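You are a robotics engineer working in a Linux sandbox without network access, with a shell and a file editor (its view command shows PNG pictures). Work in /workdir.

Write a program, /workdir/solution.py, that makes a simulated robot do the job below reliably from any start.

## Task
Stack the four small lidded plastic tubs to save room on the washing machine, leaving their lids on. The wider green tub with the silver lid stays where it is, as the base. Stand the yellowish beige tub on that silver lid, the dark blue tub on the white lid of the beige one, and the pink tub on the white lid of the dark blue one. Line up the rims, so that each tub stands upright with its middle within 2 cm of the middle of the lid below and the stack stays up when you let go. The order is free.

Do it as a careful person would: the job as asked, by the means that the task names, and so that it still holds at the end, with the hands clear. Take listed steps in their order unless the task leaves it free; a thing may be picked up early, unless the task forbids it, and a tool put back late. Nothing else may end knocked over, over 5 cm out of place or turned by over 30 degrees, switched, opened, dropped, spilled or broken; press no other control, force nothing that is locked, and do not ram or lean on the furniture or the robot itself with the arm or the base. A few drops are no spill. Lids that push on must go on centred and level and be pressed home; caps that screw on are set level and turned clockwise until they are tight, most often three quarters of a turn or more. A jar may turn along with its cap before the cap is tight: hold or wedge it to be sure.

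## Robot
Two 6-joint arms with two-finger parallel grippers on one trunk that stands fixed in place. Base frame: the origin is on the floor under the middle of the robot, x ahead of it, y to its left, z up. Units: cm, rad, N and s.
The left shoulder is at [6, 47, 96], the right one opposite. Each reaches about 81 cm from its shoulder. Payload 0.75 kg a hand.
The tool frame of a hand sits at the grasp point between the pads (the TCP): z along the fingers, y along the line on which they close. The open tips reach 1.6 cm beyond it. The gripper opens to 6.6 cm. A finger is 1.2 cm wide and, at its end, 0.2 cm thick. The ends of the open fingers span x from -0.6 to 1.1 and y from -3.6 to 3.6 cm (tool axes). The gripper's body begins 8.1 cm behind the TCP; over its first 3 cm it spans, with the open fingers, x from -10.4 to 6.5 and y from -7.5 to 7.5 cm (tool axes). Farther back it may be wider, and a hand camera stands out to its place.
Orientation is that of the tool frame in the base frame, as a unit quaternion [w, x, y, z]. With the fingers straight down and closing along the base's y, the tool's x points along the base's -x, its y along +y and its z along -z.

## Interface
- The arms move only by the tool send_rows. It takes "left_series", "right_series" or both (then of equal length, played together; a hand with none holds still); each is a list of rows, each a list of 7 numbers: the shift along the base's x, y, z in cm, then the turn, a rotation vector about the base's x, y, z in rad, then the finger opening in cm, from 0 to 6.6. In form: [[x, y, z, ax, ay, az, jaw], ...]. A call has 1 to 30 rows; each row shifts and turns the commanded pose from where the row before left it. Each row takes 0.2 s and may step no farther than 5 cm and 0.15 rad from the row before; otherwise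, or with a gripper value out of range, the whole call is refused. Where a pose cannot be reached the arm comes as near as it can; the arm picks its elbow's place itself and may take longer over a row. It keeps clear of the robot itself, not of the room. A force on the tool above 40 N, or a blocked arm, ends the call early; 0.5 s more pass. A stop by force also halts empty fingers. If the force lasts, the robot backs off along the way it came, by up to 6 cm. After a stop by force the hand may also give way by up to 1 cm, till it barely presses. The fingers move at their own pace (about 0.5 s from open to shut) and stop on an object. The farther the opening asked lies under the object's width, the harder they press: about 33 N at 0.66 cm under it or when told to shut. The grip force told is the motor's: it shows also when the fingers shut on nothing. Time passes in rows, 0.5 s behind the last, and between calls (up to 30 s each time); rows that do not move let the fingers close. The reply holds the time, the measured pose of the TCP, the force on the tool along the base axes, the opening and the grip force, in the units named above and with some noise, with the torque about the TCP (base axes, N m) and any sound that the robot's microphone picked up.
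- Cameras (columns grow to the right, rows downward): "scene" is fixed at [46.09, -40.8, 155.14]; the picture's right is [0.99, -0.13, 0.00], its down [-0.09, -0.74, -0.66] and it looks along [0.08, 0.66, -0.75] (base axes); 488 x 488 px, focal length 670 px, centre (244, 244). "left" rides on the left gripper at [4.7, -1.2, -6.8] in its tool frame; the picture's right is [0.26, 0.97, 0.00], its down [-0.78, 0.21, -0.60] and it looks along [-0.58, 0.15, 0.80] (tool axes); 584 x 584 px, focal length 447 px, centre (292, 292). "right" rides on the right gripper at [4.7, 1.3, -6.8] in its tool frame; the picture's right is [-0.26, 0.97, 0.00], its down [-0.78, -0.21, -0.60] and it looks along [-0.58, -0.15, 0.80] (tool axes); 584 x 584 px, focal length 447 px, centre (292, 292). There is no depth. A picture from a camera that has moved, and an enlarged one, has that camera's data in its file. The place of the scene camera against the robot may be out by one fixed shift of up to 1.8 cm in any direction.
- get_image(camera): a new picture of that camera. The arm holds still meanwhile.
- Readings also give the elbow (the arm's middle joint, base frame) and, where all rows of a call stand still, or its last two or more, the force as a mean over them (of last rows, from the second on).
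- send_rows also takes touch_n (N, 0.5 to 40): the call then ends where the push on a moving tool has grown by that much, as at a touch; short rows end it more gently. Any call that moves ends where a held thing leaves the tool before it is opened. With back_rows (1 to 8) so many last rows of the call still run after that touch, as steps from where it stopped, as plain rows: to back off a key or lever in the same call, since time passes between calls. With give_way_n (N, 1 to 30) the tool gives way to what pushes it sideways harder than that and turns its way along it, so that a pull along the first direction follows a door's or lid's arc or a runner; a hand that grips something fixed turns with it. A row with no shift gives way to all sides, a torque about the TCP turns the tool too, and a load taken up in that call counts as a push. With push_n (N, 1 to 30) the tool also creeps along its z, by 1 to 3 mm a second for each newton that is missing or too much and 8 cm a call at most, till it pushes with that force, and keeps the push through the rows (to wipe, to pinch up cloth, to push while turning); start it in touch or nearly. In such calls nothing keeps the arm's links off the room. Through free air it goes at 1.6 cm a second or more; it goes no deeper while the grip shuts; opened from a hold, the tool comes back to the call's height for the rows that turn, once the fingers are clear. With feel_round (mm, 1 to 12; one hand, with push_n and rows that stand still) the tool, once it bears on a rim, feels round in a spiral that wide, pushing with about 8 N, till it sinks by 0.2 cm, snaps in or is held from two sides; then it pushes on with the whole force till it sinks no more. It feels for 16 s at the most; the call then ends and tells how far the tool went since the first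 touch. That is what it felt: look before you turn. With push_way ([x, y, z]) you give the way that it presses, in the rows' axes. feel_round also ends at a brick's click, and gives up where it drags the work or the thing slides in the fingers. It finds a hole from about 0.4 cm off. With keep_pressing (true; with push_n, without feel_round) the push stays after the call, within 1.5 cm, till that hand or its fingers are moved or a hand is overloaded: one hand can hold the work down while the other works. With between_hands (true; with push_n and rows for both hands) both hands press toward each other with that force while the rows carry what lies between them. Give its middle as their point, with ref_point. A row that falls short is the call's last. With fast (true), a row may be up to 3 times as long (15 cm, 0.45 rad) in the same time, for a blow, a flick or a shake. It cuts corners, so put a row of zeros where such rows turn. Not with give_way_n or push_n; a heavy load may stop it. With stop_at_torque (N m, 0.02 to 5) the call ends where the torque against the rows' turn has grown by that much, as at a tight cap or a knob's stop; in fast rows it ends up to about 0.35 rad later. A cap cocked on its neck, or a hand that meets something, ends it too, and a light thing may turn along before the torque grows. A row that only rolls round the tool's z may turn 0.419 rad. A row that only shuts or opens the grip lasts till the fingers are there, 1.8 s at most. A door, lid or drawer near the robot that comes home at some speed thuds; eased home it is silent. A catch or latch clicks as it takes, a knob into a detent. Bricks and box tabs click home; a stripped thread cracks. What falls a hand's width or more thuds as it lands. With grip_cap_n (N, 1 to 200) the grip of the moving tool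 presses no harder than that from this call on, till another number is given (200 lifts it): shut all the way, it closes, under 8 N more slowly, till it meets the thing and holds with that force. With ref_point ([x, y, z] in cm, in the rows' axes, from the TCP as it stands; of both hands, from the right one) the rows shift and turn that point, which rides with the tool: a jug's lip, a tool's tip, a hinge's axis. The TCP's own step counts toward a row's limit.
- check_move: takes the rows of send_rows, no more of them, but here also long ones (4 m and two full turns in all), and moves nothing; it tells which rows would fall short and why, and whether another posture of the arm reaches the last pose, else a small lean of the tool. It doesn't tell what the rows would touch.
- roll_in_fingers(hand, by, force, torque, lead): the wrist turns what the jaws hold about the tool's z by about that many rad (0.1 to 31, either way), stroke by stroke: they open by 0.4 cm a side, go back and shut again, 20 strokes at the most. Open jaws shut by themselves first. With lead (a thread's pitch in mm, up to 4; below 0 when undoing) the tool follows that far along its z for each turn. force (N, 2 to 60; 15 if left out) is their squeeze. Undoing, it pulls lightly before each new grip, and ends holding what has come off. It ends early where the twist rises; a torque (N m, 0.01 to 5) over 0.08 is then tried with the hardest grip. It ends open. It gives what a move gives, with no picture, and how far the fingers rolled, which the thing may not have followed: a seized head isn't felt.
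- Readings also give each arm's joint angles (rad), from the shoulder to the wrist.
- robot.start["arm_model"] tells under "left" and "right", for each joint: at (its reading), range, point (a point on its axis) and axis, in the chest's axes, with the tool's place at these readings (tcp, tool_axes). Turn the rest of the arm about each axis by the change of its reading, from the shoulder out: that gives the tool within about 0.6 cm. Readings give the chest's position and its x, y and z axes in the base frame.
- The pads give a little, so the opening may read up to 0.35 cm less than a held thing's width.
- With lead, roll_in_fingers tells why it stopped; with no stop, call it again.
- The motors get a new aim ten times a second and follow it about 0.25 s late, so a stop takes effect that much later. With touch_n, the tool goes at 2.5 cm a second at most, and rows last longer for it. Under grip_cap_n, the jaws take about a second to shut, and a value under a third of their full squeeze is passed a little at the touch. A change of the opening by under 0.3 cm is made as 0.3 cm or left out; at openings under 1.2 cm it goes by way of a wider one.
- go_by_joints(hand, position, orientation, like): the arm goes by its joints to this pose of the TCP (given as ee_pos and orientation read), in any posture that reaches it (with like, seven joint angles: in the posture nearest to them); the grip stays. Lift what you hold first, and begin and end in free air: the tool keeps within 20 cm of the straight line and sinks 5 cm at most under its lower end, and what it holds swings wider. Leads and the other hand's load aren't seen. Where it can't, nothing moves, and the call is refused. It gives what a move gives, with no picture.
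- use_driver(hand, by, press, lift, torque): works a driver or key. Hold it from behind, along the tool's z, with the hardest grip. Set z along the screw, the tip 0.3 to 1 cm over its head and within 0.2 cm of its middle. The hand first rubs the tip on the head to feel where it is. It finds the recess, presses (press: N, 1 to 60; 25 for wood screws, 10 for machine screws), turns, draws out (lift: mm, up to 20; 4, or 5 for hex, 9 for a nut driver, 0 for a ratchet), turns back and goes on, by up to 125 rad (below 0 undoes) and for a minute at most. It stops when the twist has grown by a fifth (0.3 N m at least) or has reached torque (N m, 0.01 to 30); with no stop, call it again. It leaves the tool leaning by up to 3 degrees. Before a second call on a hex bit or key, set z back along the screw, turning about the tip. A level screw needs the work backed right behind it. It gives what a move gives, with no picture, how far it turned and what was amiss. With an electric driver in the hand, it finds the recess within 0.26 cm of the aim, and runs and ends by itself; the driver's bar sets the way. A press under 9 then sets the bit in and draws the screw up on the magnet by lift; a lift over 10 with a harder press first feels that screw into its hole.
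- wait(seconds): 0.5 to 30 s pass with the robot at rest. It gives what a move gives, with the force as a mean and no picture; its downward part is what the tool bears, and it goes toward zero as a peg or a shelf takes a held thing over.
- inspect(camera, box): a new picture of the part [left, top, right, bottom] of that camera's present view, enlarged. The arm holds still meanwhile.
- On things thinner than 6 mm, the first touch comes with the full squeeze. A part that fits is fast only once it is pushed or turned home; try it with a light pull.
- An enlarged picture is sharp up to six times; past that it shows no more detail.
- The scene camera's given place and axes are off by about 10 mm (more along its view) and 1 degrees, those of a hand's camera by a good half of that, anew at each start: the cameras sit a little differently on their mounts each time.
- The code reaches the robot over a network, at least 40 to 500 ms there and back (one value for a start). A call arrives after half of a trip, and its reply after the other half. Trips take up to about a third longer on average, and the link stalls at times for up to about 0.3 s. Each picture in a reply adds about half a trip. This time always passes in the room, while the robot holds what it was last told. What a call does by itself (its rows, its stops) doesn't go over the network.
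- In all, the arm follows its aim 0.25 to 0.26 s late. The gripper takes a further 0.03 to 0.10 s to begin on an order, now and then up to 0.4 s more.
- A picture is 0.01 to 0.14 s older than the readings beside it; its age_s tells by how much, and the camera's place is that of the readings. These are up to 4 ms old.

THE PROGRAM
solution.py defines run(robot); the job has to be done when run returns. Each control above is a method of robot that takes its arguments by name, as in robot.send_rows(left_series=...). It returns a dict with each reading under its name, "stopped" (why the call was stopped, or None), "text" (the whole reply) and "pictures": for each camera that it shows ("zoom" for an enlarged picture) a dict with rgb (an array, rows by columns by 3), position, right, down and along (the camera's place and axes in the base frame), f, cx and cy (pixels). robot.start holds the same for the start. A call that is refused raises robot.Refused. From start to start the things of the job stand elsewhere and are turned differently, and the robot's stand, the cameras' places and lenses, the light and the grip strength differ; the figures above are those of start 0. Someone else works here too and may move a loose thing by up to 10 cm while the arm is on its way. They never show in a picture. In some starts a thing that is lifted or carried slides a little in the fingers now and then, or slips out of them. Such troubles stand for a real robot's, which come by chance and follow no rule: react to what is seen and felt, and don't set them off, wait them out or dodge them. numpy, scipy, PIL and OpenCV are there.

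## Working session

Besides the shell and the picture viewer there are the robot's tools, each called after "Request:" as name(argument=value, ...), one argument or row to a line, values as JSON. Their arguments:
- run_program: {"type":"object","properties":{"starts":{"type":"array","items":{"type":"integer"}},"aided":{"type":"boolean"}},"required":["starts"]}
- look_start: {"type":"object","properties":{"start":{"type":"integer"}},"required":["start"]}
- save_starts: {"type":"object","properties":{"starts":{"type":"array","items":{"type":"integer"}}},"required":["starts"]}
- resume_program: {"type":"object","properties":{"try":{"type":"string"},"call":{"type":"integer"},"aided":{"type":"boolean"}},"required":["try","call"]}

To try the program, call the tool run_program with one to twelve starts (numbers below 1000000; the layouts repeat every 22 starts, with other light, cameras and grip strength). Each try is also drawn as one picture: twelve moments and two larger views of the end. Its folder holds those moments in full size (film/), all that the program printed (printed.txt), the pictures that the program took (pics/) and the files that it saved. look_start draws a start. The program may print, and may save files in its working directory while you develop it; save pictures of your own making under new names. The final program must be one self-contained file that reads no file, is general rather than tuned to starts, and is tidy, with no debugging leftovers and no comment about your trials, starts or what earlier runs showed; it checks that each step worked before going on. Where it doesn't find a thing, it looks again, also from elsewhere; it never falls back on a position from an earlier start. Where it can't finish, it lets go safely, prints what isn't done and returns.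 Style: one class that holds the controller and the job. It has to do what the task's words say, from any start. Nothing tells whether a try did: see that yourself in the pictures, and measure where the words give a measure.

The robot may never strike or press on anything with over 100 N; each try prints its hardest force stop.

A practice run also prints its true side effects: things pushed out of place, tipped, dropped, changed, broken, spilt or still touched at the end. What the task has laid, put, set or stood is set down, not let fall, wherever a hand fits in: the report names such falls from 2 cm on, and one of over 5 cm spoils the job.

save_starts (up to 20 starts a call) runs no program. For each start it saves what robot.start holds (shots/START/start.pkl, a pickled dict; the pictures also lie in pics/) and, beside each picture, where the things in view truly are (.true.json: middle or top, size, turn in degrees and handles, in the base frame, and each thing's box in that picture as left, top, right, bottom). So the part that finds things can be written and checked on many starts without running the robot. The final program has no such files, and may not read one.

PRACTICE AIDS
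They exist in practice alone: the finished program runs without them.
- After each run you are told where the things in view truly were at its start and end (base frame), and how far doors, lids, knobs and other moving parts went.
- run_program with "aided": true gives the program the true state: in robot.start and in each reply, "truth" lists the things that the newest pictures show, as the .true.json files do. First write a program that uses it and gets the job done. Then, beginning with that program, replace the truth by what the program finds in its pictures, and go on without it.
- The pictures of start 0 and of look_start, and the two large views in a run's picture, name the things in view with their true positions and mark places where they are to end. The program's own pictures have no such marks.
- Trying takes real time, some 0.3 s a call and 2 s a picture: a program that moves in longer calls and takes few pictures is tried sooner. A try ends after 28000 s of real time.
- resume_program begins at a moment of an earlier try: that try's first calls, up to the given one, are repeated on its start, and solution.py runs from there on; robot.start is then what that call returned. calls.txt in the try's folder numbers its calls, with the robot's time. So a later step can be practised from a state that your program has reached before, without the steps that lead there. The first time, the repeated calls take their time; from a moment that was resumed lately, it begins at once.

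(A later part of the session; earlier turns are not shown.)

Request:
run_program(
  starts=[2,3,4,5,7,8,12,13,15,16,19,20],
  aided=true,
)

```text
start 2: the program ran to its end; ended at 320 s after 151 calls; force stops 0; side effects: none; picture: runs/012_start2/film.png
truly, at the start (base frame, cm): body butter jar middle [50.8, -5.0, 87.5], turned 90.0 degrees; clay mask lid middle [52.8, 8.0, 89.8], turned 90.0 degrees; night cream jar middle [50.8, 21.0, 87.0], turned 90.0 degrees; body butter lid middle [50.8, -5.0, 90.8], turned 90.0 degrees; sugar scrub jar middle [40.8, 3.0, 87.0], turned 90.0 degrees; night cream lid middle [50.8, 21.0, 89.8], turned 90.0 degrees; sugar scrub lid middle [40.8, 3.0, 89.8], turned 90.0 degrees; clay mask jar middle [52.8, 8.0, 87.0], turned 90.0 degrees; washing machine soap drawer middle [45.3, 18.6, 77.0], slid to 0.0 (shut 0.0, open 20.0); washing machine program dial middle [36.2, 0.5, 77.6], turned to -0.0 degrees (shut 0.0, open 315.0); tumble dryer start button middle [35.0, 37.5, 76.0], slid to -0.0 (shut 0.0, open 0.2); washing machine power button middle [37.0, -15.0, 76.0], slid to -0.0 (shut 0.0, open 0.2)
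truly, at the end (base frame, cm): body butter jar middle [53.0, 8.0, 93.0], turned 100.0 degrees; clay mask lid middle [52.8, 8.0, 89.8], turned 90.0 degrees; night cream jar middle [53.1, 8.0, 98.9], turned 83.0 degrees; body butter lid middle [53.0, 8.1, 96.2], turned 100.0 degrees; sugar scrub jar middle [53.0, 8.0, 104.4], turned 100.0 degrees; night cream lid middle [53.1, 8.0, 101.7], turned 83.0 degrees; dosing cup middle [40.4, -18.0, 88.5], turned 90.0 degrees; sugar scrub lid middle [53.0, 8.0, 107.2], turned 100.0 degrees; washing machine power button middle [37.0, -15.0, 76.0], slid to -0.0 (shut 0.0, open 0.2); jug of liquid wash middle [60.4, -18.0, 91.5], turned -90.0 degrees; washing machine program dial middle [36.2, 0.5, 77.6], turned to -0.0 degrees (shut 0.0, open 315.0); washing machine start button middle [37.0, -25.5, 76.0], slid to -0.0 (shut 0.0, open 0.2); washing machine soap drawer middle [45.3, 18.6, 77.0], slid to 0.0 (shut 0.0, open 20.0); clay mask jar middle [52.8, 8.0, 87.0], turned 90.0 degrees
truly, parts that move: washing machine soap drawer slides from 0 (shut) to 200 (open) mm: 0 at the start, 0 to 0 on the way, 0 at the end; washing machine program dial turns from 0 (shut) to 315 (open) degrees: -0 at the start, -0 to -0 on the way, -0 at the end; tumble dryer start button slides from 0 (shut) to 2 (open) mm: -0 at the start, -0 to -0 on the way, -0 at the end; washing machine power button slides from 0 (shut) to 2 (open) mm: -0 at the start, -0 to -0 on the way, -0 at the end; glass cleaner spray trigger turns from 0 (shut) to 20 (open) degrees: -0 at the start, -0 to -0 on the way, -0 at the end; tumble dryer program dial turns from 0 (shut) to 315 (open) degrees: -0 at the start, -0 to -0 on the way, -0 at the end; tumble dryer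 power button slides from 0 (shut) to 2 (open) mm: -0 at the start, -0 to -0 on the way, -0 at the end; washing machine start button slides from 0 (shut) to 2 (open) mm: -0 at the start, -0 to -0 on the way, -0 at the end
The tubs are stacked, 0.2, 0.1, 0.1 cm off the middles of the lids below.

start 3: the program ran to its end; ended at 263 s after 143 calls; force stops 0; side effects: none; picture: runs/012_start3/film.png
truly, at the start (base frame, cm): body butter jar middle [55.0, -14.1, 87.5], turned 90.0 degrees; clay mask lid middle [57.0, -1.1, 89.8], turned 90.0 degrees; night cream jar middle [55.0, 11.9, 87.0], turned 90.0 degrees; body butter lid middle [55.0, -14.1, 90.8], turned 90.0 degrees; sugar scrub jar middle [45.0, -6.1, 87.0], turned 90.0 degrees; night cream lid middle [55.0, 11.9, 89.8], turned 90.0 degrees; sugar scrub lid middle [45.0, -6.1, 89.8], turned 90.0 degrees; dosing cup middle [44.6, -27.1, 88.5], turned 90.0 degrees; washing machine soap drawer middle [45.3, 13.6, 77.0], slid to 0.0 (shut 0.0, open 20.0); washing machine program dial middle [36.2, -4.5, 77.6], turned to -0.0 degrees (shut 0.0, open 315.0); washing machine power button middle [37.0, -20.0, 76.0], slid to -0.0 (shut 0.0, open 0.2); clay mask jar middle [57.0, -1.1, 87.0], turned 90.0 degrees; washing machine start button middle [37.0, -30.5, 76.0], slid to -0.0 (shut 0.0, open 0.2); tumble dryer start button middle [35.0, 32.5, 76.0], slid to -0.0 (shut 0.0, open 0.2); jug of liquid wash middle [64.6, -27.1, 91.5], turned -90.0 degrees
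truly, at the end (base frame, cm): body butter jar middle [56.7, -1.0, 93.0], turned 103.0 degrees; clay mask lid middle [57.0, -1.1, 89.8], turned 90.0 degrees; night cream jar middle [56.7, -0.8, 99.0], turned 82.0 degrees; body butter lid middle [56.7, -1.0, 96.3], turned 103.0 degrees; sugar scrub jar middle [56.7, -1.0, 104.4], turned 87.0 degrees; night cream lid middle [56.7, -0.8, 101.7], turned 82.0 degrees; dosing cup middle [44.6, -27.1, 88.5], turned 90.0 degrees; sugar scrub lid middle [56.7, -1.0, 107.2], turned 87.0 degrees; washing machine power button middle [37.0, -20.0, 76.0], slid to -0.0 (shut 0.0, open 0.2); washing machine soap drawer middle [45.3, 13.6, 77.0], slid to 0.0 (shut 0.0, open 20.0); washing machine program dial middle [36.2, -4.5, 77.6], turned to -0.0 degrees (shut 0.0, open 315.0); jug of liquid wash middle [64.6, -27.1, 91.5], turned -90.0 degrees; clay mask jar middle [57.0, -1.1, 87.0], turned 90.0 degrees
truly, parts that move: washing machine soap drawer slides from 0 (shut) to 200 (open) mm: 0 at the start, 0 to 0 on the way, 0 at the end; washing machine program dial turns from 0 (shut) to 315 (open) degrees: -0 at the start, -0 to -0 on the way, -0 at the end; washing machine power button slides from 0 (shut) to 2 (open) mm: -0 at the start, -0 to -0 on the way, -0 at the end; washing machine start button slides from 0 (shut) to 2 (open) mm: -0 at the start, -0 to -0 on the way, -0 at the end; tumble dryer start button slides from 0 (shut) to 2 (open) mm: -0 at the start, -0 to -0 on the way, -0 at the end; tumble dryer program dial turns from 0 (shut) to 315 (open) degrees: -0 at the start, -0 to -0 on the way, -0 at the end; tumble dryer power button slides from 0 (shut) to 2 (open) mm: -0 at the start, -0 to -0 on the way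, -0 at the end; limescale remover spray trigger turns from 0 (shut) to 20 (open) degrees: -0 at the start, -0 to -0 on the way, -0 at the end
Setback: the beige tub has slid in the fingers.
The tubs are stacked, 0.3, 0.1, 0.1 cm off the middles of the lids below.

start 4: the program ran to its end; ended at 227 s after 153 calls; force stops 0; side effects: none; picture: runs/012_start4/film.png
truly, at the start (base frame, cm): body butter jar middle [55.0, -13.5, 87.5], turned 90.0 degrees; clay mask lid middle [57.0, -0.5, 89.8], turned 90.0 degrees; night cream jar middle [55.0, 12.5, 87.0], turned 90.0 degrees; body butter lid middle [55.0, -13.5, 90.8], turned 90.0 degrees; sugar scrub jar middle [45.0, -5.5, 87.0], turned 90.0 degrees; night cream lid middle [55.0, 12.5, 89.8], turned 90.0 degrees; sugar scrub lid middle [45.0, -5.5, 89.8], turned 90.0 degrees; dosing cup middle [44.6, -26.5, 88.5], turned 90.0 degrees; washing machine power button middle [37.0, -20.0, 76.0], slid to -0.0 (shut 0.0, open 0.2); washing machine program dial middle [36.2, -4.5, 77.6], turned to -0.0 degrees (shut 0.0, open 315.0); washing machine soap drawer middle [45.3, 13.6, 77.0], slid to 0.0 (shut 0.0, open 20.0); washing machine start button middle [37.0, -30.5, 76.0], slid to -0.0 (shut 0.0, open 0.2); clay mask jar middle [57.0, -0.5, 87.0], turned 90.0 degrees; tumble dryer start button middle [35.0, 32.5, 76.0], slid to -0.0 (shut 0.0, open 0.2); jug of liquid wash middle [64.6, -26.5, 91.5], turned -90.0 degrees
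truly, at the end (base frame, cm): body butter jar middle [56.9, -0.3, 93.0], turned 97.0 degrees; clay mask lid middle [57.0, -0.5, 89.8], turned 90.0 degrees; night cream jar middle [56.8, -0.5, 99.0], turned 80.0 degrees; body butter lid middle [56.9, -0.3, 96.3], turned 97.0 degrees; sugar scrub jar middle [56.4, -0.5, 104.4], turned 86.0 degrees; night cream lid middle [56.8, -0.5, 101.7], turned 80.0 degrees; dosing cup middle [44.6, -26.5, 88.5], turned 90.0 degrees; sugar scrub lid middle [56.4, -0.5, 107.2], turned 86.0 degrees; washing machine power button middle [37.0, -20.0, 76.0], slid to -0.0 (shut 0.0, open 0.2); washing machine soap drawer middle [45.3, 13.6, 77.0], slid to 0.0 (shut 0.0, open 20.0); washing machine program dial middle [36.2, -4.5, 77.6], turned to -0.0 degrees (shut 0.0, open 315.0); jug of liquid wash middle [64.6, -26.5, 91.5], turned -90.0 degrees; clay mask jar middle [57.0, -0.5, 87.0], turned 90.0 degrees
truly, parts that move: washing machine power button slides from 0 (shut) to 2 (open) mm: -0 at the start, -0 to -0 on the way, -0 at the end; washing machine program dial turns from 0 (shut) to 315 (open) degrees: -0 at the start, -0 to -0 on the way, -0 at the end; washing machine soap drawer slides from 0 (shut) to 200 (open) mm: 0 at the start, 0 to 0 on the way, 0 at the end; washing machine start button slides from 0 (shut) to 2 (open) mm: -0 at the start, -0 to -0 on the way, -0 at the end; tumble dryer start button slides from 0 (shut) to 2 (open) mm: -0 at the start, -0 to -0 on the way, -0 at the end; tumble dryer program dial turns from 0 (shut) to 315 (open) degrees: -0 at the start, -0 to -0 on the way, -0 at the end; tumble dryer power button slides from 0 (shut) to 2 (open) mm: -0 at the start, -0 to -0 on the way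, -0 at the end; limescale remover spray trigger turns from 0 (shut) to 20 (open) degrees: -0 at the start, -0 to -0 on the way, -0 at the end
The tubs are stacked, 0.2, 0.2, 0.4 cm off the middles of the lids below.

start 5: the program ran to its end; ended at 270 s after 167 calls; force stops 0; side effects: none; picture: runs/012_start5/film.png
truly, at the start (base frame, cm): body butter jar middle [55.0, -6.2, 87.5], turned 90.0 degrees; clay mask lid middle [57.0, 6.8, 89.8], turned 90.0 degrees; night cream jar middle [55.0, 19.8, 87.0], turned 90.0 degrees; body butter lid middle [55.0, -6.2, 90.8], turned 90.0 degrees; sugar scrub jar middle [45.0, 1.8, 87.0], turned 90.0 degrees; night cream lid middle [55.0, 19.8, 89.8], turned 90.0 degrees; sugar scrub lid middle [45.0, 1.8, 89.8], turned 90.0 degrees; washing machine soap drawer middle [45.3, 13.6, 77.0], slid to 0.0 (shut 0.0, open 20.0); clay mask jar middle [57.0, 6.8, 87.0], turned 90.0 degrees; washing machine program dial middle [36.2, -4.5, 77.6], turned to -0.0 degrees (shut 0.0, open 315.0); tumble dryer start button middle [35.0, 32.5, 76.0], slid to -0.0 (shut 0.0, open 0.2); dosing cup middle [44.6, -19.2, 88.5], turned 90.0 degrees
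truly, at the end (base frame, cm): body butter jar middle [57.0, 6.9, 93.0], turned 113.0 degrees; clay mask lid middle [57.0, 6.8, 89.8], turned 90.0 degrees; night cream jar middle [57.0, 7.0, 99.0], turned 78.0 degrees; body butter lid middle [57.0, 6.9, 96.3], turned 113.0 degrees; sugar scrub jar middle [57.0, 6.9, 104.4], turned 101.0 degrees; night cream lid middle [57.0, 7.0, 101.7], turned 78.0 degrees; dosing cup middle [44.6, -19.2, 88.5], turned 90.0 degrees; sugar scrub lid middle [57.0, 6.9, 107.2], turned 101.0 degrees; washing machine program dial middle [36.2, -4.5, 77.6], turned to -0.0 degrees (shut 0.0, open 315.0); jug of liquid wash middle [64.6, -19.2, 91.5], turned -90.0 degrees; washing machine soap drawer middle [45.3, 13.6, 77.0], slid to 0.0 (shut 0.0, open 20.0); clay mask jar middle [57.0, 6.8, 87.0], turned 90.0 degrees
truly, parts that move: washing machine soap drawer slides from 0 (shut) to 200 (open) mm: 0 at the start, 0 to 0 on the way, 0 at the end; washing machine program dial turns from 0 (shut) to 315 (open) degrees: -0 at the start, -0 to -0 on the way, -0 at the end; tumble dryer start button slides from 0 (shut) to 2 (open) mm: -0 at the start, -0 to -0 on the way, -0 at the end; tumble dryer power button slides from 0 (shut) to 2 (open) mm: -0 at the start, -0 to -0 on the way, -0 at the end; washing machine power button slides from 0 (shut) to 2 (open) mm: -0 at the start, -0 to -0 on the way, -0 at the end; washing machine start button slides from 0 (shut) to 2 (open) mm: -0 at the start, -0 to -0 on the way, -0 at the end; limescale remover spray trigger turns from 0 (shut) to 20 (open) degrees: -0 at the start, -0 to -0 on the way, -0 at the end; washer tap lever turns from 0 (shut) to 90 (open) degrees: -0 at the start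, -0 to -0 on the way, -0 at the end
Setback: the left arm was stopped in row 10 (left hand): the held thing left the tool; the commanded pose is now the measured one.
The tubs are stacked, 0.1, 0.2, 0.1 cm off the middles of the lids below.

start 7: the program ran to its end; ended at 296 s after 184 calls; force stops 0; side effects: none; picture: runs/012_start7/film.png
truly, at the start (base frame, cm): body butter jar middle [61.1, 0.0, 87.5], turned 90.0 degrees; clay mask lid middle [63.1, 13.0, 89.8], turned 90.0 degrees; night cream jar middle [61.1, 26.0, 87.0], turned 90.0 degrees; body butter lid middle [61.1, 0.0, 90.8], turned 90.0 degrees; sugar scrub jar middle [51.1, 8.0, 87.0], turned 90.0 degrees; night cream lid middle [61.1, 26.0, 89.8], turned 90.0 degrees; dosing cup middle [50.7, -13.0, 88.5], turned 90.0 degrees; sugar scrub lid middle [51.1, 8.0, 89.8], turned 90.0 degrees; washing machine power button middle [37.0, -10.0, 76.0], slid to -0.0 (shut 0.0, open 0.2); washing machine program dial middle [36.2, 5.5, 77.6], turned to -0.0 degrees (shut 0.0, open 315.0); washing machine start button middle [37.0, -20.5, 76.0], slid to -0.0 (shut 0.0, open 0.2); washing machine soap drawer middle [45.3, 23.6, 77.0], slid to 0.0 (shut 0.0, open 20.0); clay mask jar middle [63.1, 13.0, 87.0], turned 90.0 degrees; tumble dryer start button middle [35.0, 42.5, 76.0], slid to -0.0 (shut 0.0, open 0.2)
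truly, at the end (base frame, cm): body butter jar middle [63.1, 13.0, 93.0], turned 104.0 degrees; clay mask lid middle [63.1, 13.0, 89.8], turned 90.0 degrees; night cream jar middle [63.1, 12.9, 99.0], turned 80.0 degrees; body butter lid middle [63.1, 13.0, 96.3], turned 104.0 degrees; sugar scrub jar middle [63.0, 13.0, 104.4], turned 102.0 degrees; night cream lid middle [63.1, 12.9, 101.7], turned 80.0 degrees; dosing cup middle [50.7, -13.0, 88.5], turned 90.0 degrees; sugar scrub lid middle [63.0, 13.0, 107.2], turned 102.0 degrees; washing machine soap drawer middle [45.3, 23.6, 77.0], slid to 0.0 (shut 0.0, open 20.0); clay mask jar middle [63.1, 13.0, 87.0], turned 90.0 degrees; washing machine program dial middle [36.2, 5.5, 77.6], turned to -0.0 degrees (shut 0.0, open 315.0); jug of liquid wash middle [70.7, -13.0, 91.5], turned -90.0 degrees; glass cleaner spray trigger middle [80.6, 30.7, 107.5], turned to -0.0 degrees (shut 0.0, open 20.0)
truly, parts that move: washing machine power button slides from 0 (shut) to 2 (open) mm: -0 at the start, -0 to -0 on the way, -0 at the end; washing machine program dial turns from 0 (shut) to 315 (open) degrees: -0 at the start, -0 to -0 on the way, -0 at the end; washing machine start button slides from 0 (shut) to 2 (open) mm: -0 at the start, -0 to -0 on the way, -0 at the end; washing machine soap drawer slides from 0 (shut) to 200 (open) mm: 0 at the start, 0 to 0 on the way, 0 at the end; tumble dryer start button slides from 0 (shut) to 2 (open) mm: -0 at the start, -0 to -0 on the way, -0 at the end; tumble dryer program dial turns from 0 (shut) to 315 (open) degrees: -0 at the start, -0 to -0 on the way, -0 at the end; tumble dryer power button slides from 0 (shut) to 2 (open) mm: -0 at the start, -0 to -0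 on the way, -0 at the end; glass cleaner spray trigger turns from 0 (shut) to 20 (open) degrees: -0 at the start, -0 to -0 on the way, -0 at the end
Setback: the beige tub has slid in the fingers.
The tubs are stacked, 0.0, 0.2, 0.1 cm off the middles of the lids below.

start 8: the program ran to its end; ended at 269 s after 181 calls; force stops 0; side effects: none; picture: runs/012_start8/film.png
truly, at the start (base frame, cm): body butter jar middle [55.0, -5.7, 87.5], turned 90.0 degrees; clay mask lid middle [57.0, 7.3, 89.8], turned 90.0 degrees; night cream jar middle [55.0, 20.3, 87.0], turned 90.0 degrees; body butter lid middle [55.0, -5.7, 90.8], turned 90.0 degrees; sugar scrub jar middle [45.0, 2.3, 87.0], turned 90.0 degrees; night cream lid middle [55.0, 20.3, 89.8], turned 90.0 degrees; sugar scrub lid middle [45.0, 2.3, 89.8], turned 90.0 degrees; tumble dryer start button middle [35.0, 32.5, 76.0], slid to -0.0 (shut 0.0, open 0.2); clay mask jar middle [57.0, 7.3, 87.0], turned 90.0 degrees; washing machine soap drawer middle [45.3, 13.6, 77.0], slid to 0.0 (shut 0.0, open 20.0); tumble dryer power button middle [35.0, 43.0, 76.0], slid to -0.0 (shut 0.0, open 0.2); washing machine program dial middle [36.2, -4.5, 77.6], turned to -0.0 degrees (shut 0.0, open 315.0); hand-wash bowl middle [74.6, 45.0, 90.1], turned 90.0 degrees
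truly, at the end (base frame, cm): body butter jar middle [56.8, 7.6, 93.0], turned 101.0 degrees; clay mask lid middle [57.0, 7.3, 89.8], turned 90.0 degrees; night cream jar middle [56.7, 7.6, 99.0], turned 81.0 degrees; body butter lid middle [56.8, 7.6, 96.3], turned 101.0 degrees; sugar scrub jar middle [56.7, 7.9, 104.4], turned 103.0 degrees; night cream lid middle [56.7, 7.6, 101.7], turned 81.0 degrees; dosing cup middle [44.6, -18.7, 88.5], turned 90.0 degrees; sugar scrub lid middle [56.7, 7.9, 107.2], turned 103.0 degrees; washing machine program dial middle [36.2, -4.5, 77.6], turned to -0.0 degrees (shut 0.0, open 315.0); jug of liquid wash middle [64.6, -18.7, 91.5], turned -90.0 degrees; washing machine soap drawer middle [45.3, 13.6, 77.0], slid to 0.0 (shut 0.0, open 20.0); clay mask jar middle [57.0, 7.3, 87.0], turned 90.0 degrees
truly, parts that move: tumble dryer start button slides from 0 (shut) to 2 (open) mm: -0 at the start, -0 to -0 on the way, -0 at the end; washing machine soap drawer slides from 0 (shut) to 200 (open) mm: 0 at the start, 0 to 0 on the way, 0 at the end; tumble dryer power button slides from 0 (shut) to 2 (open) mm: -0 at the start, -0 to -0 on the way, -0 at the end; washing machine program dial turns from 0 (shut) to 315 (open) degrees: -0 at the start, -0 to -0 on the way, -0 at the end; washing machine power button slides from 0 (shut) to 2 (open) mm: -0 at the start, -0 to -0 on the way, -0 at the end; washing machine start button slides from 0 (shut) to 2 (open) mm: -0 at the start, -0 to -0 on the way, -0 at the end; limescale remover spray trigger turns from 0 (shut) to 20 (open) degrees: -0 at the start, -0 to -0 on the way, -0 at the end; washer tap lever turns from 0 (shut) to 90 (open) degrees: -0 at the start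, -0 to -0 on the way, -0 at the end
Setback: the pink tub is not where it was.
Setback: the beige tub has slid in the fingers.
The tubs are stacked, 0.4, 0.1, 0.3 cm off the middles of the lids below.

start 12: the program ran to its end; ended at 186 s after 120 calls; force stops 0; side effects: none; picture: runs/012_start12/film.png
truly, at the start (base frame, cm): body butter jar middle [55.0, -14.6, 87.5], turned 90.0 degrees; clay mask lid middle [57.0, -1.6, 89.8], turned 90.0 degrees; night cream jar middle [55.0, 11.4, 87.0], turned 90.0 degrees; body butter lid middle [55.0, -14.6, 90.8], turned 90.0 degrees; sugar scrub jar middle [45.0, -6.6, 87.0], turned 90.0 degrees; night cream lid middle [55.0, 11.4, 89.8], turned 90.0 degrees; dosing cup middle [44.6, -27.6, 88.5], turned 90.0 degrees; sugar scrub lid middle [45.0, -6.6, 89.8], turned 90.0 degrees; washing machine power button middle [37.0, -20.0, 76.0], slid to -0.0 (shut 0.0, open 0.2); washing machine start button middle [37.0, -30.5, 76.0], slid to -0.0 (shut 0.0, open 0.2); washing machine program dial middle [36.2, -4.5, 77.6], turned to -0.0 degrees (shut 0.0, open 315.0); jug of liquid wash middle [64.6, -27.6, 91.5], turned -90.0 degrees; clay mask jar middle [57.0, -1.6, 87.0], turned 90.0 degrees; washing machine soap drawer middle [45.3, 13.6, 77.0], slid to 0.0 (shut 0.0, open 20.0); tumble dryer start button middle [35.0, 32.5, 76.0], slid to -0.0 (shut 0.0, open 0.2)
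truly, at the end (base frame, cm): body butter jar middle [56.8, -1.9, 93.0], turned 97.0 degrees; clay mask lid middle [57.1, -1.5, 89.8], turned 90.0 degrees; night cream jar middle [56.9, -2.1, 99.0], turned 82.0 degrees; body butter lid middle [56.8, -1.9, 96.3], turned 97.0 degrees; sugar scrub jar middle [56.6, -2.2, 104.4], turned 84.0 degrees; night cream lid middle [56.9, -2.1, 101.7], turned 82.0 degrees; dosing cup middle [44.6, -27.6, 88.5], turned 90.0 degrees; sugar scrub lid middle [56.6, -2.2, 107.2], turned 84.0 degrees; washing machine soap drawer middle [45.3, 13.6, 77.0], slid to 0.0 (shut 0.0, open 20.0); jug of liquid wash middle [64.6, -27.6, 91.5], turned -90.0 degrees; washing machine program dial middle [36.2, -4.5, 77.6], turned to -0.0 degrees (shut 0.0, open 315.0); clay mask jar middle [57.1, -1.5, 87.0], turned 90.0 degrees
truly, parts that move: washing machine power button slides from 0 (shut) to 2 (open) mm: -0 at the start, -0 to -0 on the way, -0 at the end; washing machine start button slides from 0 (shut) to 2 (open) mm: -0 at the start, -0 to -0 on the way, -0 at the end; washing machine program dial turns from 0 (shut) to 315 (open) degrees: -0 at the start, -0 to -0 on the way, -0 at the end; washing machine soap drawer slides from 0 (shut) to 200 (open) mm: 0 at the start, 0 to 0 on the way, 0 at the end; tumble dryer start button slides from 0 (shut) to 2 (open) mm: -0 at the start, -0 to -0 on the way, -0 at the end; tumble dryer power button slides from 0 (shut) to 2 (open) mm: -0 at the start, -0 to -0 on the way, -0 at the end; washer tap lever turns from 0 (shut) to 90 (open) degrees: -0 at the start, -0 to -0 on the way, -0 at the end; limescale remover spray trigger turns from 0 (shut) to 20 (open) degrees: -0 at the start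, -0 to -0 on the way, -0 at the end
The tubs are stacked, 0.4, 0.3, 0.3 cm off the middles of the lids below.

start 13: the program ran to its end; ended at 397 s after 247 calls; force stops 0; side effects: none; picture: runs/012_start13/film.png
truly, at the start (base frame, cm): body butter jar middle [55.0, -4.5, 87.5], turned 90.0 degrees; clay mask lid middle [57.0, 8.5, 89.8], turned 90.0 degrees; night cream jar middle [55.0, 21.5, 87.0], turned 90.0 degrees; body butter lid middle [55.0, -4.5, 90.8], turned 90.0 degrees; sugar scrub jar middle [45.0, 3.5, 87.0], turned 90.0 degrees; night cream lid middle [55.0, 21.5, 89.8], turned 90.0 degrees; sugar scrub lid middle [45.0, 3.5, 89.8], turned 90.0 degrees; washing machine soap drawer middle [45.3, 23.6, 77.0], slid to 0.0 (shut 0.0, open 20.0); clay mask jar middle [57.0, 8.5, 87.0], turned 90.0 degrees; washing machine program dial middle [36.2, 5.5, 77.6], turned to -0.0 degrees (shut 0.0, open 315.0); tumble dryer start button middle [35.0, 42.5, 76.0], slid to -0.0 (shut 0.0, open 0.2); tap spout middle [76.5, -60.0, 113.0], turned to 0.0 degrees (shut 0.0, open 60.0); tumble dryer power button middle [34.9, 53.0, 76.0], slid to -0.0 (shut 0.0, open 0.2)
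truly, at the end (base frame, cm): body butter jar middle [56.9, 8.3, 93.0], turned 110.0 degrees; clay mask lid middle [57.0, 8.5, 89.8], turned 90.0 degrees; night cream jar middle [56.9, 8.3, 99.0], turned 79.0 degrees; body butter lid middle [56.9, 8.3, 96.3], turned 110.0 degrees; sugar scrub jar middle [57.0, 8.1, 104.4], turned 100.0 degrees; night cream lid middle [56.9, 8.3, 101.7], turned 79.0 degrees; dosing cup middle [44.6, -17.5, 88.5], turned 90.0 degrees; sugar scrub lid middle [57.0, 8.1, 107.2], turned 100.0 degrees; washing machine power button middle [37.0, -10.0, 76.0], slid to -0.0 (shut 0.0, open 0.2); jug of liquid wash middle [64.6, -17.5, 91.5], turned -90.0 degrees; washing machine soap drawer middle [45.3, 23.6, 77.0], slid to 0.0 (shut 0.0, open 20.0); clay mask jar middle [57.0, 8.5, 87.0], turned 90.0 degrees; washing machine program dial middle [36.2, 5.5, 77.6], turned to -0.0 degrees (shut 0.0, open 315.0)
truly, parts that move: washing machine soap drawer slides from 0 (shut) to 200 (open) mm: 0 at the start, 0 to 0 on the way, 0 at the end; washing machine program dial turns from 0 (shut) to 315 (open) degrees: -0 at the start, -0 to -0 on the way, -0 at the end; tumble dryer start button slides from 0 (shut) to 2 (open) mm: -0 at the start, -0 to -0 on the way, -0 at the end; tap spout turns from 0 (shut) to 60 (open) degrees: 0 at the start, 0 to 0 on the way, 0 at the end; tumble dryer power button slides from 0 (shut) to 2 (open) mm: -0 at the start, -0 to -0 on the way, -0 at the end; tumble dryer program dial turns from 0 (shut) to 315 (open) degrees: -0 at the start, -0 to -0 on the way, -0 at the end; washing machine power button slides from 0 (shut) to 2 (open) mm: -0 at the start, -0 to -0 on the way, -0 at the end; washing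 machine start button slides from 0 (shut) to 2 (open) mm: -0 at the start, -0 to -0 on the way, -0 at the end
Setback: the beige tub has slid in the fingers.
Setback: cannot find the blue tub.
The tubs are stacked, 0.2, 0.1, 0.3 cm off the middles of the lids below.

start 15: the program ran to its end; ended at 247 s after 147 calls; force stops 0; side effects: none; picture: runs/012_start15/film.png
truly, at the start (base frame, cm): body butter jar middle [60.0, -13.7, 87.5], turned 90.0 degrees; clay mask lid middle [62.0, -0.7, 89.8], turned 90.0 degrees; night cream jar middle [60.0, 12.3, 87.0], turned 90.0 degrees; body butter lid middle [60.0, -13.7, 90.8], turned 90.0 degrees; sugar scrub jar middle [50.0, -5.7, 87.0], turned 90.0 degrees; night cream lid middle [60.0, 12.3, 89.8], turned 90.0 degrees; sugar scrub lid middle [50.0, -5.7, 89.8], turned 90.0 degrees; washing machine program dial middle [41.2, 0.5, 77.6], turned to -0.0 degrees (shut 0.0, open 315.0); washing machine soap drawer middle [50.3, 18.6, 77.0], slid to 0.0 (shut 0.0, open 20.0); clay mask jar middle [62.0, -0.7, 87.0], turned 90.0 degrees; tumble dryer start button middle [40.0, 37.5, 76.0], slid to -0.0 (shut 0.0, open 0.2)
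truly, at the end (base frame, cm): body butter jar middle [62.0, -1.2, 93.0], turned 99.0 degrees; clay mask lid middle [62.1, -0.6, 89.8], turned 89.0 degrees; night cream jar middle [61.6, -0.8, 99.0], turned 83.0 degrees; body butter lid middle [62.0, -1.2, 96.3], turned 99.0 degrees; sugar scrub jar middle [61.5, -0.8, 104.4], turned 86.0 degrees; night cream lid middle [61.6, -0.8, 101.7], turned 83.0 degrees; dosing cup middle [49.6, -26.7, 88.5], turned 90.0 degrees; sugar scrub lid middle [61.5, -0.8, 107.2], turned 86.0 degrees; washing machine soap drawer middle [50.3, 18.6, 77.0], slid to 0.0 (shut 0.0, open 20.0); washing machine program dial middle [41.2, 0.5, 77.6], turned to -0.0 degrees (shut 0.0, open 315.0); jug of liquid wash middle [69.6, -26.7, 91.5], turned -90.0 degrees; clay mask jar middle [62.1, -0.6, 87.0], turned 89.0 degrees
truly, parts that move: washing machine program dial turns from 0 (shut) to 315 (open) degrees: -0 at the start, -0 to -0 on the way, -0 at the end; washing machine soap drawer slides from 0 (shut) to 200 (open) mm: 0 at the start, 0 to 0 on the way, 0 at the end; tumble dryer start button slides from 0 (shut) to 2 (open) mm: -0 at the start, -0 to -0 on the way, -0 at the end; tumble dryer power button slides from 0 (shut) to 2 (open) mm: -0 at the start, -0 to -0 on the way, -0 at the end; washing machine start button slides from 0 (shut) to 2 (open) mm: -0 at the start, -0 to -0 on the way, -0 at the end; washing machine power button slides from 0 (shut) to 2 (open) mm: -0 at the start, -0 to -0 on the way, -0 at the end; washer tap lever turns from 0 (shut) to 90 (open) degrees: -0 at the start, -0 to -0 on the way, -0 at the end; limescale remover spray trigger turns from 0 (shut) to 20 (open) degrees: -0 at the start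, -0 to -0 on the way, -0 at the end
The tubs are stacked, 0.6, 0.5, 0.1 cm off the middles of the lids below.

start 16: the program ran to its end; ended at 271 s after 178 calls; force stops 0; side effects: none; picture: runs/012_start16/film.png
truly, at the start (base frame, cm): body butter jar middle [50.9, -5.0, 87.5], turned 90.0 degrees; clay mask lid middle [52.9, 8.0, 89.8], turned 90.0 degrees; night cream jar middle [50.9, 21.0, 87.0], turned 90.0 degrees; body butter lid middle [50.9, -5.0, 90.8], turned 90.0 degrees; sugar scrub jar middle [40.9, 3.0, 87.0], turned 90.0 degrees; night cream lid middle [50.9, 21.0, 89.8], turned 90.0 degrees; sugar scrub lid middle [40.9, 3.0, 89.8], turned 90.0 degrees; clay mask jar middle [52.9, 8.0, 87.0], turned 90.0 degrees; washing machine soap drawer middle [45.3, 18.6, 77.0], slid to 0.0 (shut 0.0, open 20.0); tumble dryer start button middle [35.0, 37.5, 76.0], slid to -0.0 (shut 0.0, open 0.2); washing machine program dial middle [36.2, 0.5, 77.6], turned to -0.0 degrees (shut 0.0, open 315.0); dosing cup middle [40.5, -18.0, 88.5], turned 90.0 degrees; glass cleaner spray trigger middle [80.6, 25.7, 107.5], turned to -0.0 degrees (shut 0.0, open 20.0)
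truly, at the end (base frame, cm): body butter jar middle [52.6, 8.0, 93.0], turned 99.0 degrees; clay mask lid middle [52.9, 8.0, 89.8], turned 90.0 degrees; night cream jar middle [52.5, 7.9, 99.0], turned 78.0 degrees; body butter lid middle [52.6, 8.0, 96.3], turned 99.0 degrees; sugar scrub jar middle [52.5, 7.6, 104.4], turned 101.0 degrees; night cream lid middle [52.5, 7.9, 101.7], turned 78.0 degrees; dosing cup middle [40.5, -18.0, 88.5], turned 90.0 degrees; sugar scrub lid middle [52.5, 7.6, 107.2], turned 101.0 degrees; jug of liquid wash middle [60.5, -18.0, 91.5], turned -90.0 degrees; washing machine power button middle [37.0, -15.0, 76.0], slid to -0.0 (shut 0.0, open 0.2); washing machine start button middle [37.0, -25.5, 76.0], slid to -0.0 (shut 0.0, open 0.2); washing machine program dial middle [36.2, 0.5, 77.6], turned to -0.0 degrees (shut 0.0, open 315.0); washing machine soap drawer middle [45.3, 18.6, 77.0], slid to 0.0 (shut 0.0, open 20.0); clay mask jar middle [52.9, 8.0, 87.0], turned 90.0 degrees
truly, parts that move: washing machine soap drawer slides from 0 (shut) to 200 (open) mm: 0 at the start, 0 to 0 on the way, 0 at the end; tumble dryer start button slides from 0 (shut) to 2 (open) mm: -0 at the start, -0 to -0 on the way, -0 at the end; washing machine program dial turns from 0 (shut) to 315 (open) degrees: -0 at the start, -0 to -0 on the way, -0 at the end; glass cleaner spray trigger turns from 0 (shut) to 20 (open) degrees: -0 at the start, -0 to -0 on the way, -0 at the end; tumble dryer program dial turns from 0 (shut) to 315 (open) degrees: -0 at the start, -0 to -0 on the way, -0 at the end; tumble dryer power button slides from 0 (shut) to 2 (open) mm: -0 at the start, -0 to -0 on the way, -0 at the end; tap spout turns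 from 0 (shut) to 60 (open) degrees: 0 at the start, 0 to 0 on the way, 0 at the end; washing machine start button slides from 0 (shut) to 2 (open) mm: -0 at the start, -0 to -0 on the way, -0 at the end
Setback: the blue tub has slid in the fingers.
The tubs are stacked, 0.4, 0.1, 0.3 cm off the middles of the lids below.

start 19: the program ran to its end; ended at 263 s after 167 calls; force stops 0; side effects: none; picture: runs/012_start19/film.png
truly, at the start (base frame, cm): body butter jar middle [59.6, -10.0, 87.5], turned 90.0 degrees; clay mask lid middle [61.6, 3.0, 89.8], turned 90.0 degrees; night cream jar middle [59.6, 16.0, 87.0], turned 90.0 degrees; body butter lid middle [59.6, -10.0, 90.8], turned 90.0 degrees; sugar scrub jar middle [49.6, -2.0, 87.0], turned 90.0 degrees; night cream lid middle [59.6, 16.0, 89.8], turned 90.0 degrees; dosing cup middle [49.2, -23.0, 88.5], turned 90.0 degrees; sugar scrub lid middle [49.6, -2.0, 89.8], turned 90.0 degrees; washing machine program dial middle [36.2, -4.5, 77.6], turned to -0.0 degrees (shut 0.0, open 315.0); washing machine power button middle [37.0, -20.0, 76.0], slid to -0.0 (shut 0.0, open 0.2); washing machine soap drawer middle [45.3, 13.6, 77.0], slid to 0.0 (shut 0.0, open 20.0); washing machine start button middle [37.0, -30.5, 76.0], slid to -0.0 (shut 0.0, open 0.2); tumble dryer start button middle [35.0, 32.5, 76.0], slid to -0.0 (shut 0.0, open 0.2); clay mask jar middle [61.6, 3.0, 87.0], turned 90.0 degrees; jug of liquid wash middle [69.2, -23.0, 91.5], turned -90.0 degrees
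truly, at the end (base frame, cm): body butter jar middle [61.5, 3.2, 93.0], turned 112.0 degrees; clay mask lid middle [61.6, 3.0, 89.8], turned 90.0 degrees; night cream jar middle [61.2, 3.0, 99.0], turned 81.0 degrees; body butter lid middle [61.5, 3.2, 96.3], turned 112.0 degrees; sugar scrub jar middle [61.1, 3.0, 104.4], turned 97.0 degrees; night cream lid middle [61.2, 3.0, 101.7], turned 81.0 degrees; dosing cup middle [49.2, -23.0, 88.5], turned 90.0 degrees; sugar scrub lid middle [61.1, 3.0, 107.2], turned 97.0 degrees; washing machine soap drawer middle [45.3, 13.6, 77.0], slid to 0.0 (shut 0.0, open 20.0); washing machine program dial middle [36.2, -4.5, 77.6], turned to -0.0 degrees (shut 0.0, open 315.0); jug of liquid wash middle [69.2, -23.0, 91.5], turned -90.0 degrees; clay mask jar middle [61.6, 3.0, 87.0], turned 90.0 degrees; glass cleaner spray trigger middle [80.6, 20.7, 107.5], turned to -0.0 degrees (shut 0.0, open 20.0); glass cleaner spray middle [80.6, 17.0, 98.5], turned -90.0 degrees
truly, parts that move: washing machine program dial turns from 0 (shut) to 315 (open) degrees: -0 at the start, -0 to -0 on the way, -0 at the end; washing machine power button slides from 0 (shut) to 2 (open) mm: -0 at the start, -0 to -0 on the way, -0 at the end; washing machine soap drawer slides from 0 (shut) to 200 (open) mm: 0 at the start, 0 to 0 on the way, 0 at the end; washing machine start button slides from 0 (shut) to 2 (open) mm: -0 at the start, -0 to -0 on the way, -0 at the end; tumble dryer start button slides from 0 (shut) to 2 (open) mm: -0 at the start, -0 to -0 on the way, -0 at the end; tumble dryer power button slides from 0 (shut) to 2 (open) mm: -0 at the start, -0 to -0 on the way, -0 at the end; glass cleaner spray trigger turns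 from 0 (shut) to 20 (open) degrees: -0 at the start, -0 to -0 on the way, -0 at the end; limescale remover spray trigger turns from 0 (shut) to 20 (open) degrees: -0 at the start, -0 to -0 on the way, -0 at the end
Setback: the left arm was stopped in row 6 (left hand): the held thing left the tool; the commanded pose is now the measured one.
The tubs are stacked, 0.3, 0.4, 0.1 cm off the middles of the lids below.

start 20: the program ran to its end; ended at 358 s after 180 calls; force stops 0; side effects: none; picture: runs/012_start20/film.png
truly, at the start (base frame, cm): body butter jar middle [62.5, -10.0, 87.5], turned 90.0 degrees; clay mask lid middle [64.5, 3.0, 89.8], turned 90.0 degrees; night cream jar middle [62.5, 16.0, 87.0], turned 90.0 degrees; body butter lid middle [62.5, -10.0, 90.8], turned 90.0 degrees; sugar scrub jar middle [52.5, -2.0, 87.0], turned 90.0 degrees; night cream lid middle [62.5, 16.0, 89.8], turned 90.0 degrees; sugar scrub lid middle [52.5, -2.0, 89.8], turned 90.0 degrees; washing machine soap drawer middle [45.3, 13.6, 77.0], slid to 0.0 (shut 0.0, open 20.0); tumble dryer start button middle [35.0, 32.5, 76.0], slid to -0.0 (shut 0.0, open 0.2); washing machine program dial middle [36.2, -4.5, 77.6], turned to -0.0 degrees (shut 0.0, open 315.0); clay mask jar middle [64.5, 3.0, 87.0], turned 90.0 degrees; tap spout middle [76.5, -70.0, 113.0], turned to 0.0 degrees (shut 0.0, open 60.0)
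truly, at the end (base frame, cm): body butter jar middle [64.5, 3.3, 93.0], turned 111.0 degrees; clay mask lid middle [64.5, 3.0, 89.8], turned 90.0 degrees; night cream jar middle [64.1, 3.4, 99.0], turned 83.0 degrees; body butter lid middle [64.5, 3.3, 96.3], turned 111.0 degrees; sugar scrub jar middle [64.1, 3.6, 104.4], turned 103.0 degrees; night cream lid middle [64.1, 3.4, 101.7], turned 83.0 degrees; dosing cup middle [52.1, -23.0, 88.5], turned 90.0 degrees; sugar scrub lid middle [64.1, 3.6, 107.2], turned 103.0 degrees; washing machine soap drawer middle [45.3, 13.6, 77.0], slid to 0.0 (shut 0.0, open 20.0); washing machine program dial middle [36.2, -4.5, 77.6], turned to -0.0 degrees (shut 0.0, open 315.0); jug of liquid wash middle [72.1, -23.0, 91.5], turned -90.0 degrees; clay mask jar middle [64.5, 3.0, 87.0], turned 90.0 degrees; glass cleaner spray trigger middle [80.6, 20.7, 107.5], turned to -0.0 degrees (shut 0.0, open 20.0); glass cleaner spray middle [80.6, 17.0, 98.5], turned -90.0 degrees; limescale remover spray trigger middle [80.6, 4.7, 107.5], turned to -0.0 degrees (shut 0.0, open 20.0)
truly, parts that move: washing machine soap drawer slides from 0 (shut) to 200 (open) mm: 0 at the start, 0 to 0 on the way, 0 at the end; tumble dryer start button slides from 0 (shut) to 2 (open) mm: -0 at the start, -0 to -0 on the way, -0 at the end; washing machine program dial turns from 0 (shut) to 315 (open) degrees: -0 at the start, -0 to -0 on the way, -0 at the end; tap spout turns from 0 (shut) to 60 (open) degrees: 0 at the start, 0 to 0 on the way, 0 at the end; tumble dryer program dial turns from 0 (shut) to 315 (open) degrees: -0 at the start, -0 to -0 on the way, -0 at the end; tumble dryer power button slides from 0 (shut) to 2 (open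) mm: -0 at the start, -0 to -0 on the way, -0 at the end; glass cleaner spray trigger turns from 0 (shut) to 20 (open) degrees: -0 at the start, -0 to -0 on the way, -0 at the end; limescale remover spray trigger turns from 0 (shut) to 20 (open) degrees: -0 at the start, -0 to -0 on the way, -0 at the end
Setback: the pink tub has slid in the fingers.
The tubs are stacked, 0.4, 0.3, 0.3 cm off the middles of the lids below.
```

```bash
cd /workdir/runs; for s in 2 3 4 5 7 8 12 13 15 16 19 20; do echo == $s; sed -e 's/\[[-0-9., ]*\] e\[/ e[/g' 012_start$s/trace.txt | grep -E 'PLAN|PRINT Set|STOP' | cut -c1-130; done; cd ../dev; export OMP_NUM_THREADS=1 OPENBLAS_NUM_THREADS=1; for s in 2 3 4 5 7 8 12 13 15 16 19 20; do python slides.py ../runs/012_start$s | grep -E '\[|runs'; done
```

```text
== 2
[20] PLAN beige green : pink -> None left tilt 41.0 risk 1.0 goal [41.0, 9.6, 84.9] cpu 7.6
[56] PLAN beige green : beige -> green left tilt 44.0 risk 1.3 goal [53.0, 8.1, 90.5] cpu 0.1
[89] PLAN blue beige : blue -> beige left tilt 50.0 risk 1.51 goal [53.1, 8.2, 97.0] cpu 0.1
[120] PLAN pink blue : pink -> blue left tilt 53.0 risk 1.5 goal [53.2, 8.1, 102.5] cpu 0.1
== 3
[20] PLAN beige green : beige -> green right tilt 38.0 risk 2.25 goal [56.8, -0.9, 90.4] cpu 0.2
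[33] PRINT Setback: the beige tub has slid in the fingers.
[43] PLAN beige green : beige -> green right tilt 35.0 risk 2.79 goal [56.8, -1.0, 90.2] cpu 0.1
[74] PLAN blue beige : blue -> beige left tilt 56.0 risk 1.54 goal [56.6, -0.9, 96.6] cpu 0.1
[111] PLAN pink blue : pink -> blue right tilt 59.0 risk 1.64 goal [56.6, -0.8, 102.2] cpu 0.1
== 4
[20] PLAN beige green : beige -> None right tilt 32.0 risk 1.01 goal [56.4, -10.7, 84.7] cpu 3.3
[49] PLAN beige green : beige -> green right tilt 44.0 risk 1.21 goal [56.2, -0.6, 90.3] cpu 0.1
[85] PLAN blue beige : blue -> beige left tilt 56.0 risk 1.53 goal [56.2, -0.4, 96.8] cpu 0.1
[116] PLAN pink blue : pink -> blue right tilt 59.0 risk 1.62 goal [56.1, -0.6, 102.2] cpu 0.2
== 5
[20] PLAN beige green : beige -> pink right tilt 29.0 risk 1.28 goal [44.9, 2.0, 90.3] cpu 5.1
[50] PLAN beige green : beige -> green left tilt 41.0 risk 1.0 goal [56.8, 6.8, 90.4] cpu 0.0
[83] PLAN blue beige : blue -> beige left tilt 53.0 risk 1.5 goal [56.7, 6.9, 96.9] cpu 0.1
[101] STOP stopped in row 10 (left hand): the held thing left the tool; the commanded pose is now the measured one | ['t: 168.7']
[101] PRINT Setback: the left arm was stopped in row 10 (left hand): the held thing left the tool; the commanded pose is now the m
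[107] PLAN blue beige : blue -> beige left tilt 53.0 risk 1.5 goal [56.7, 6.9, 96.9] cpu 0.1
[138] PLAN pink blue : pink -> blue left tilt 53.0 risk 1.5 goal [56.7, 7.1, 102.4] cpu 0.1
== 7
[20] PLAN beige green : pink -> None left tilt 41.0 risk 1.0 goal [51.0, 14.3, 84.9] cpu 5.0
[54] PLAN beige green : beige -> green left tilt 50.0 risk 3.84 goal [62.9, 12.9, 90.6] cpu 3.1
[68] PRINT Setback: the beige tub has slid in the fingers.
[82] PLAN beige green : beige -> green left tilt 50.0 risk 4.85 goal [62.9, 12.9, 90.6] cpu 3.5
[121] PLAN blue beige : blue -> beige left tilt 53.0 risk 1.5 goal [62.9, 12.8, 97.1] cpu 0.1
[154] PLAN pink blue : pink -> blue left tilt 53.0 risk 1.52 goal [62.8, 12.8, 102.5] cpu 0.1
== 8
[20] PLAN beige green : beige -> pink right tilt 32.0 risk 1.22 goal [44.4, 2.3, 90.3] cpu 5.4
[49] PLAN beige green : beige -> green left tilt 41.0 risk 1.0 goal [56.3, 7.2, 90.5] cpu 0.1
[54] PRINT Setback: the pink tub is not where it was.
[59] PLAN beige green : beige -> green left tilt 41.0 risk 1.0 goal [56.3, 7.2, 90.5] cpu 0.1
[72] PRINT Setback: the beige tub has slid in the fingers.
[82] PLAN beige green : beige -> green left tilt 41.0 risk 1.0 goal [56.3, 7.3, 90.5] cpu 0.0
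[113] PLAN blue beige : blue -> beige left tilt 53.0 risk 1.5 goal [56.0, 7.5, 97.0] cpu 0.1
[144] PLAN pink blue : pink -> blue left tilt 53.0 risk 1.5 goal [56.0, 7.5, 102.5] cpu 0.1
== 12
[20] PLAN beige green : beige -> green right tilt 35.0 risk 2.3 goal [56.6, -1.9, 90.3] cpu 0.1
[56] PLAN blue beige : blue -> beige left tilt 59.0 risk 1.62 goal [56.1, -2.2, 96.9] cpu 0.0
[90] PLAN pink blue : pink -> blue right tilt 56.0 risk 1.53 goal [56.4, -2.5, 102.2] cpu 0.1
== 13
[20] PLAN beige green : beige -> pink right tilt 32.0 risk 1.26 goal [45.4, 3.3, 90.4] cpu 8.1
[33] PRINT Setback: the beige tub has slid in the fingers.
[43] PLAN beige green : beige -> pink right tilt 38.0 risk 1.2 goal [45.2, 3.2, 90.5] cpu 4.6
[106] PRINT Setback: cannot find the blue tub.
[142] PLAN beige green : beige -> green left tilt 41.0 risk 1.0 goal [57.3, 8.1, 90.3] cpu 0.1
[177] PLAN blue beige : blue -> beige left tilt 53.0 risk 1.5 goal [57.2, 7.9, 96.8] cpu 0.1
[215] PLAN pink blue : pink -> blue left tilt 47.0 risk 1.74 goal [57.2, 7.9, 102.2] cpu 0.1
== 15
[20] PLAN beige green : beige -> green right tilt 50.0 risk 3.46 goal [62.1, -0.8, 90.5] cpu 2.3
[68] PLAN blue beige : blue -> beige left tilt 62.0 risk 2.34 goal [61.9, -1.6, 97.0] cpu 0.0
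[112] PLAN pink blue : pink -> blue right tilt 59.0 risk 2.27 goal [61.5, -1.2, 102.2] cpu 0.1
== 16
[20] PLAN beige green : pink -> None left tilt 41.0 risk 1.0 goal [40.7, 9.3, 84.9] cpu 10.1
[55] PLAN beige green : beige -> green left tilt 44.0 risk 1.29 goal [52.7, 7.9, 90.4] cpu 0.2
[88] PLAN blue beige : blue -> beige left tilt 53.0 risk 1.5 goal [52.4, 8.0, 96.9] cpu 0.1
[105] PRINT Setback: the blue tub has slid in the fingers.
[118] PLAN blue beige : blue -> beige left tilt 53.0 risk 1.5 goal [52.5, 7.9, 96.8] cpu 0.1
[149] PLAN pink blue : pink -> blue left tilt 53.0 risk 1.5 goal [52.4, 7.9, 102.4] cpu 0.1
== 19
[20] PLAN beige green : beige -> pink right tilt 29.0 risk 1.71 goal [49.6, -2.0, 90.3] cpu 5.1
[50] PLAN beige green : beige -> green left tilt 56.0 risk 1.14 goal [61.6, 2.8, 90.3] cpu 0.0
[81] PLAN blue beige : blue -> beige left tilt 59.0 risk 1.67 goal [61.4, 3.1, 96.9] cpu 0.0
[119] PLAN pink blue : pink -> blue left tilt 59.0 risk 2.04 goal [61.2, 2.9, 102.3] cpu 0.0
[131] STOP stopped in row 6 (left hand): the held thing left the tool; the commanded pose is now the measured one | ['t: 202.9']
[131] PRINT Setback: the left arm was stopped in row 6 (left hand): the held thing left the tool; the commanded pose is now the me
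[137] PLAN pink blue : pink -> blue left tilt 59.0 risk 2.04 goal [61.2, 2.9, 102.3] cpu 0.1
== 20
[20] PLAN beige green : beige -> pink right tilt 38.0 risk 2.05 goal [52.1, -1.5, 90.2] cpu 2.6
[50] PLAN beige green : beige -> green left tilt 59.0 risk 1.41 goal [64.0, 3.3, 90.3] cpu 0.0
[81] PLAN blue beige : blue -> beige left tilt 59.0 risk 1.99 goal [63.9, 3.7, 96.9] cpu 0.1
[114] PLAN pink blue : pink -> blue left tilt 62.0 risk 2.31 goal [63.6, 3.7, 102.3] cpu 0.0
[131] PRINT Setback: the pink tub has slid in the fingers.
[148] PLAN pink blue : pink -> blue left tilt 62.0 risk 2.32 goal [63.6, 3.6, 102.3] cpu 0.0
../runs/012_start2
   left beige @67 [71 z0.0 h0.4 tilt2 w5.85] [78 z-0.1 h0.1 tilt2 w5.85] | open@83
   left blue @99 [103 z-0.1 h0.8 tilt1 w5.83] | open@114
   left pink @132 [136 z-0.1 h1.1 tilt1 w5.83] | open@147
../runs/012_start3
   right beige @30 [32 z-2.1 h0.0 tilt1 w5.92] | open@39
   left blue @86 [90 z0.1 h0.4 tilt0 w5.83] [92 z-0.3 h0.7 tilt2 w5.65] | open@105
   right pink @121 [125 z-0.1 h0.6 tilt0 w5.83] | open@137
../runs/012_start4
   left blue @95 [101 z0.0 h0.6 tilt0 w5.82] | open@110
../runs/012_start5
   right beige @30 [34 z-0.4 h0.1 tilt1 w5.85] | open@46
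   left blue @117 [123 z-0.3 h0.1 tilt0 w5.82] | open@132
../runs/012_start7
   left beige @65 [67 z-4.0 h0.1 tilt0 w5.92] | open@77
   left beige @99 [105 z-0.6 h0.2 tilt1 w5.83] | open@115
../runs/012_start8
   right beige @30 [41 z-0.1 h0.3 tilt1 w5.86] | open@45
   left beige @69 [71 z-2.7 h0.2 tilt0 w5.94] | open@78
   left blue @123 [128 z0.1 h0.4 tilt1 w5.83] | open@138
../runs/012_start12
   right beige @32 [41 z-0.0 h0.4 tilt2 w5.89] | open@51
   right pink @100 [104 z0.0 h0.5 tilt1 w5.84] | open@116
../runs/012_start13
   right beige @30 [32 z-3.0 h0.2 tilt0 w5.96] | open@39
   right beige @53 [59 z-0.3 h0.2 tilt0 w5.84] | open@68
   left blue @191 [195 z0.0 h0.5 tilt1 w5.82] [197 z-0.8 h0.6 tilt4 w5.82] | open@209
   left pink @225 [229 z0.0 h0.5 tilt2 w5.84] | open@243
../runs/012_start15
   left blue @84 [90 z-0.1 h0.4 tilt0 w5.85] [102 z-0.4 h0.3 tilt1 w5.85] [103 z-0.1 h0.3 tilt1 w5.85] | open@106
../runs/012_start16
   left blue @102 [104 z-2.6 h0.2 tilt0 w5.93] | open@114
   left pink @159 [163 z-0.1 h0.4 tilt2 w5.85] | open@174
../runs/012_start19
../runs/012_start20
   left blue @92 [98 z-0.0 h0.4 tilt1 w5.83] | open@108
```

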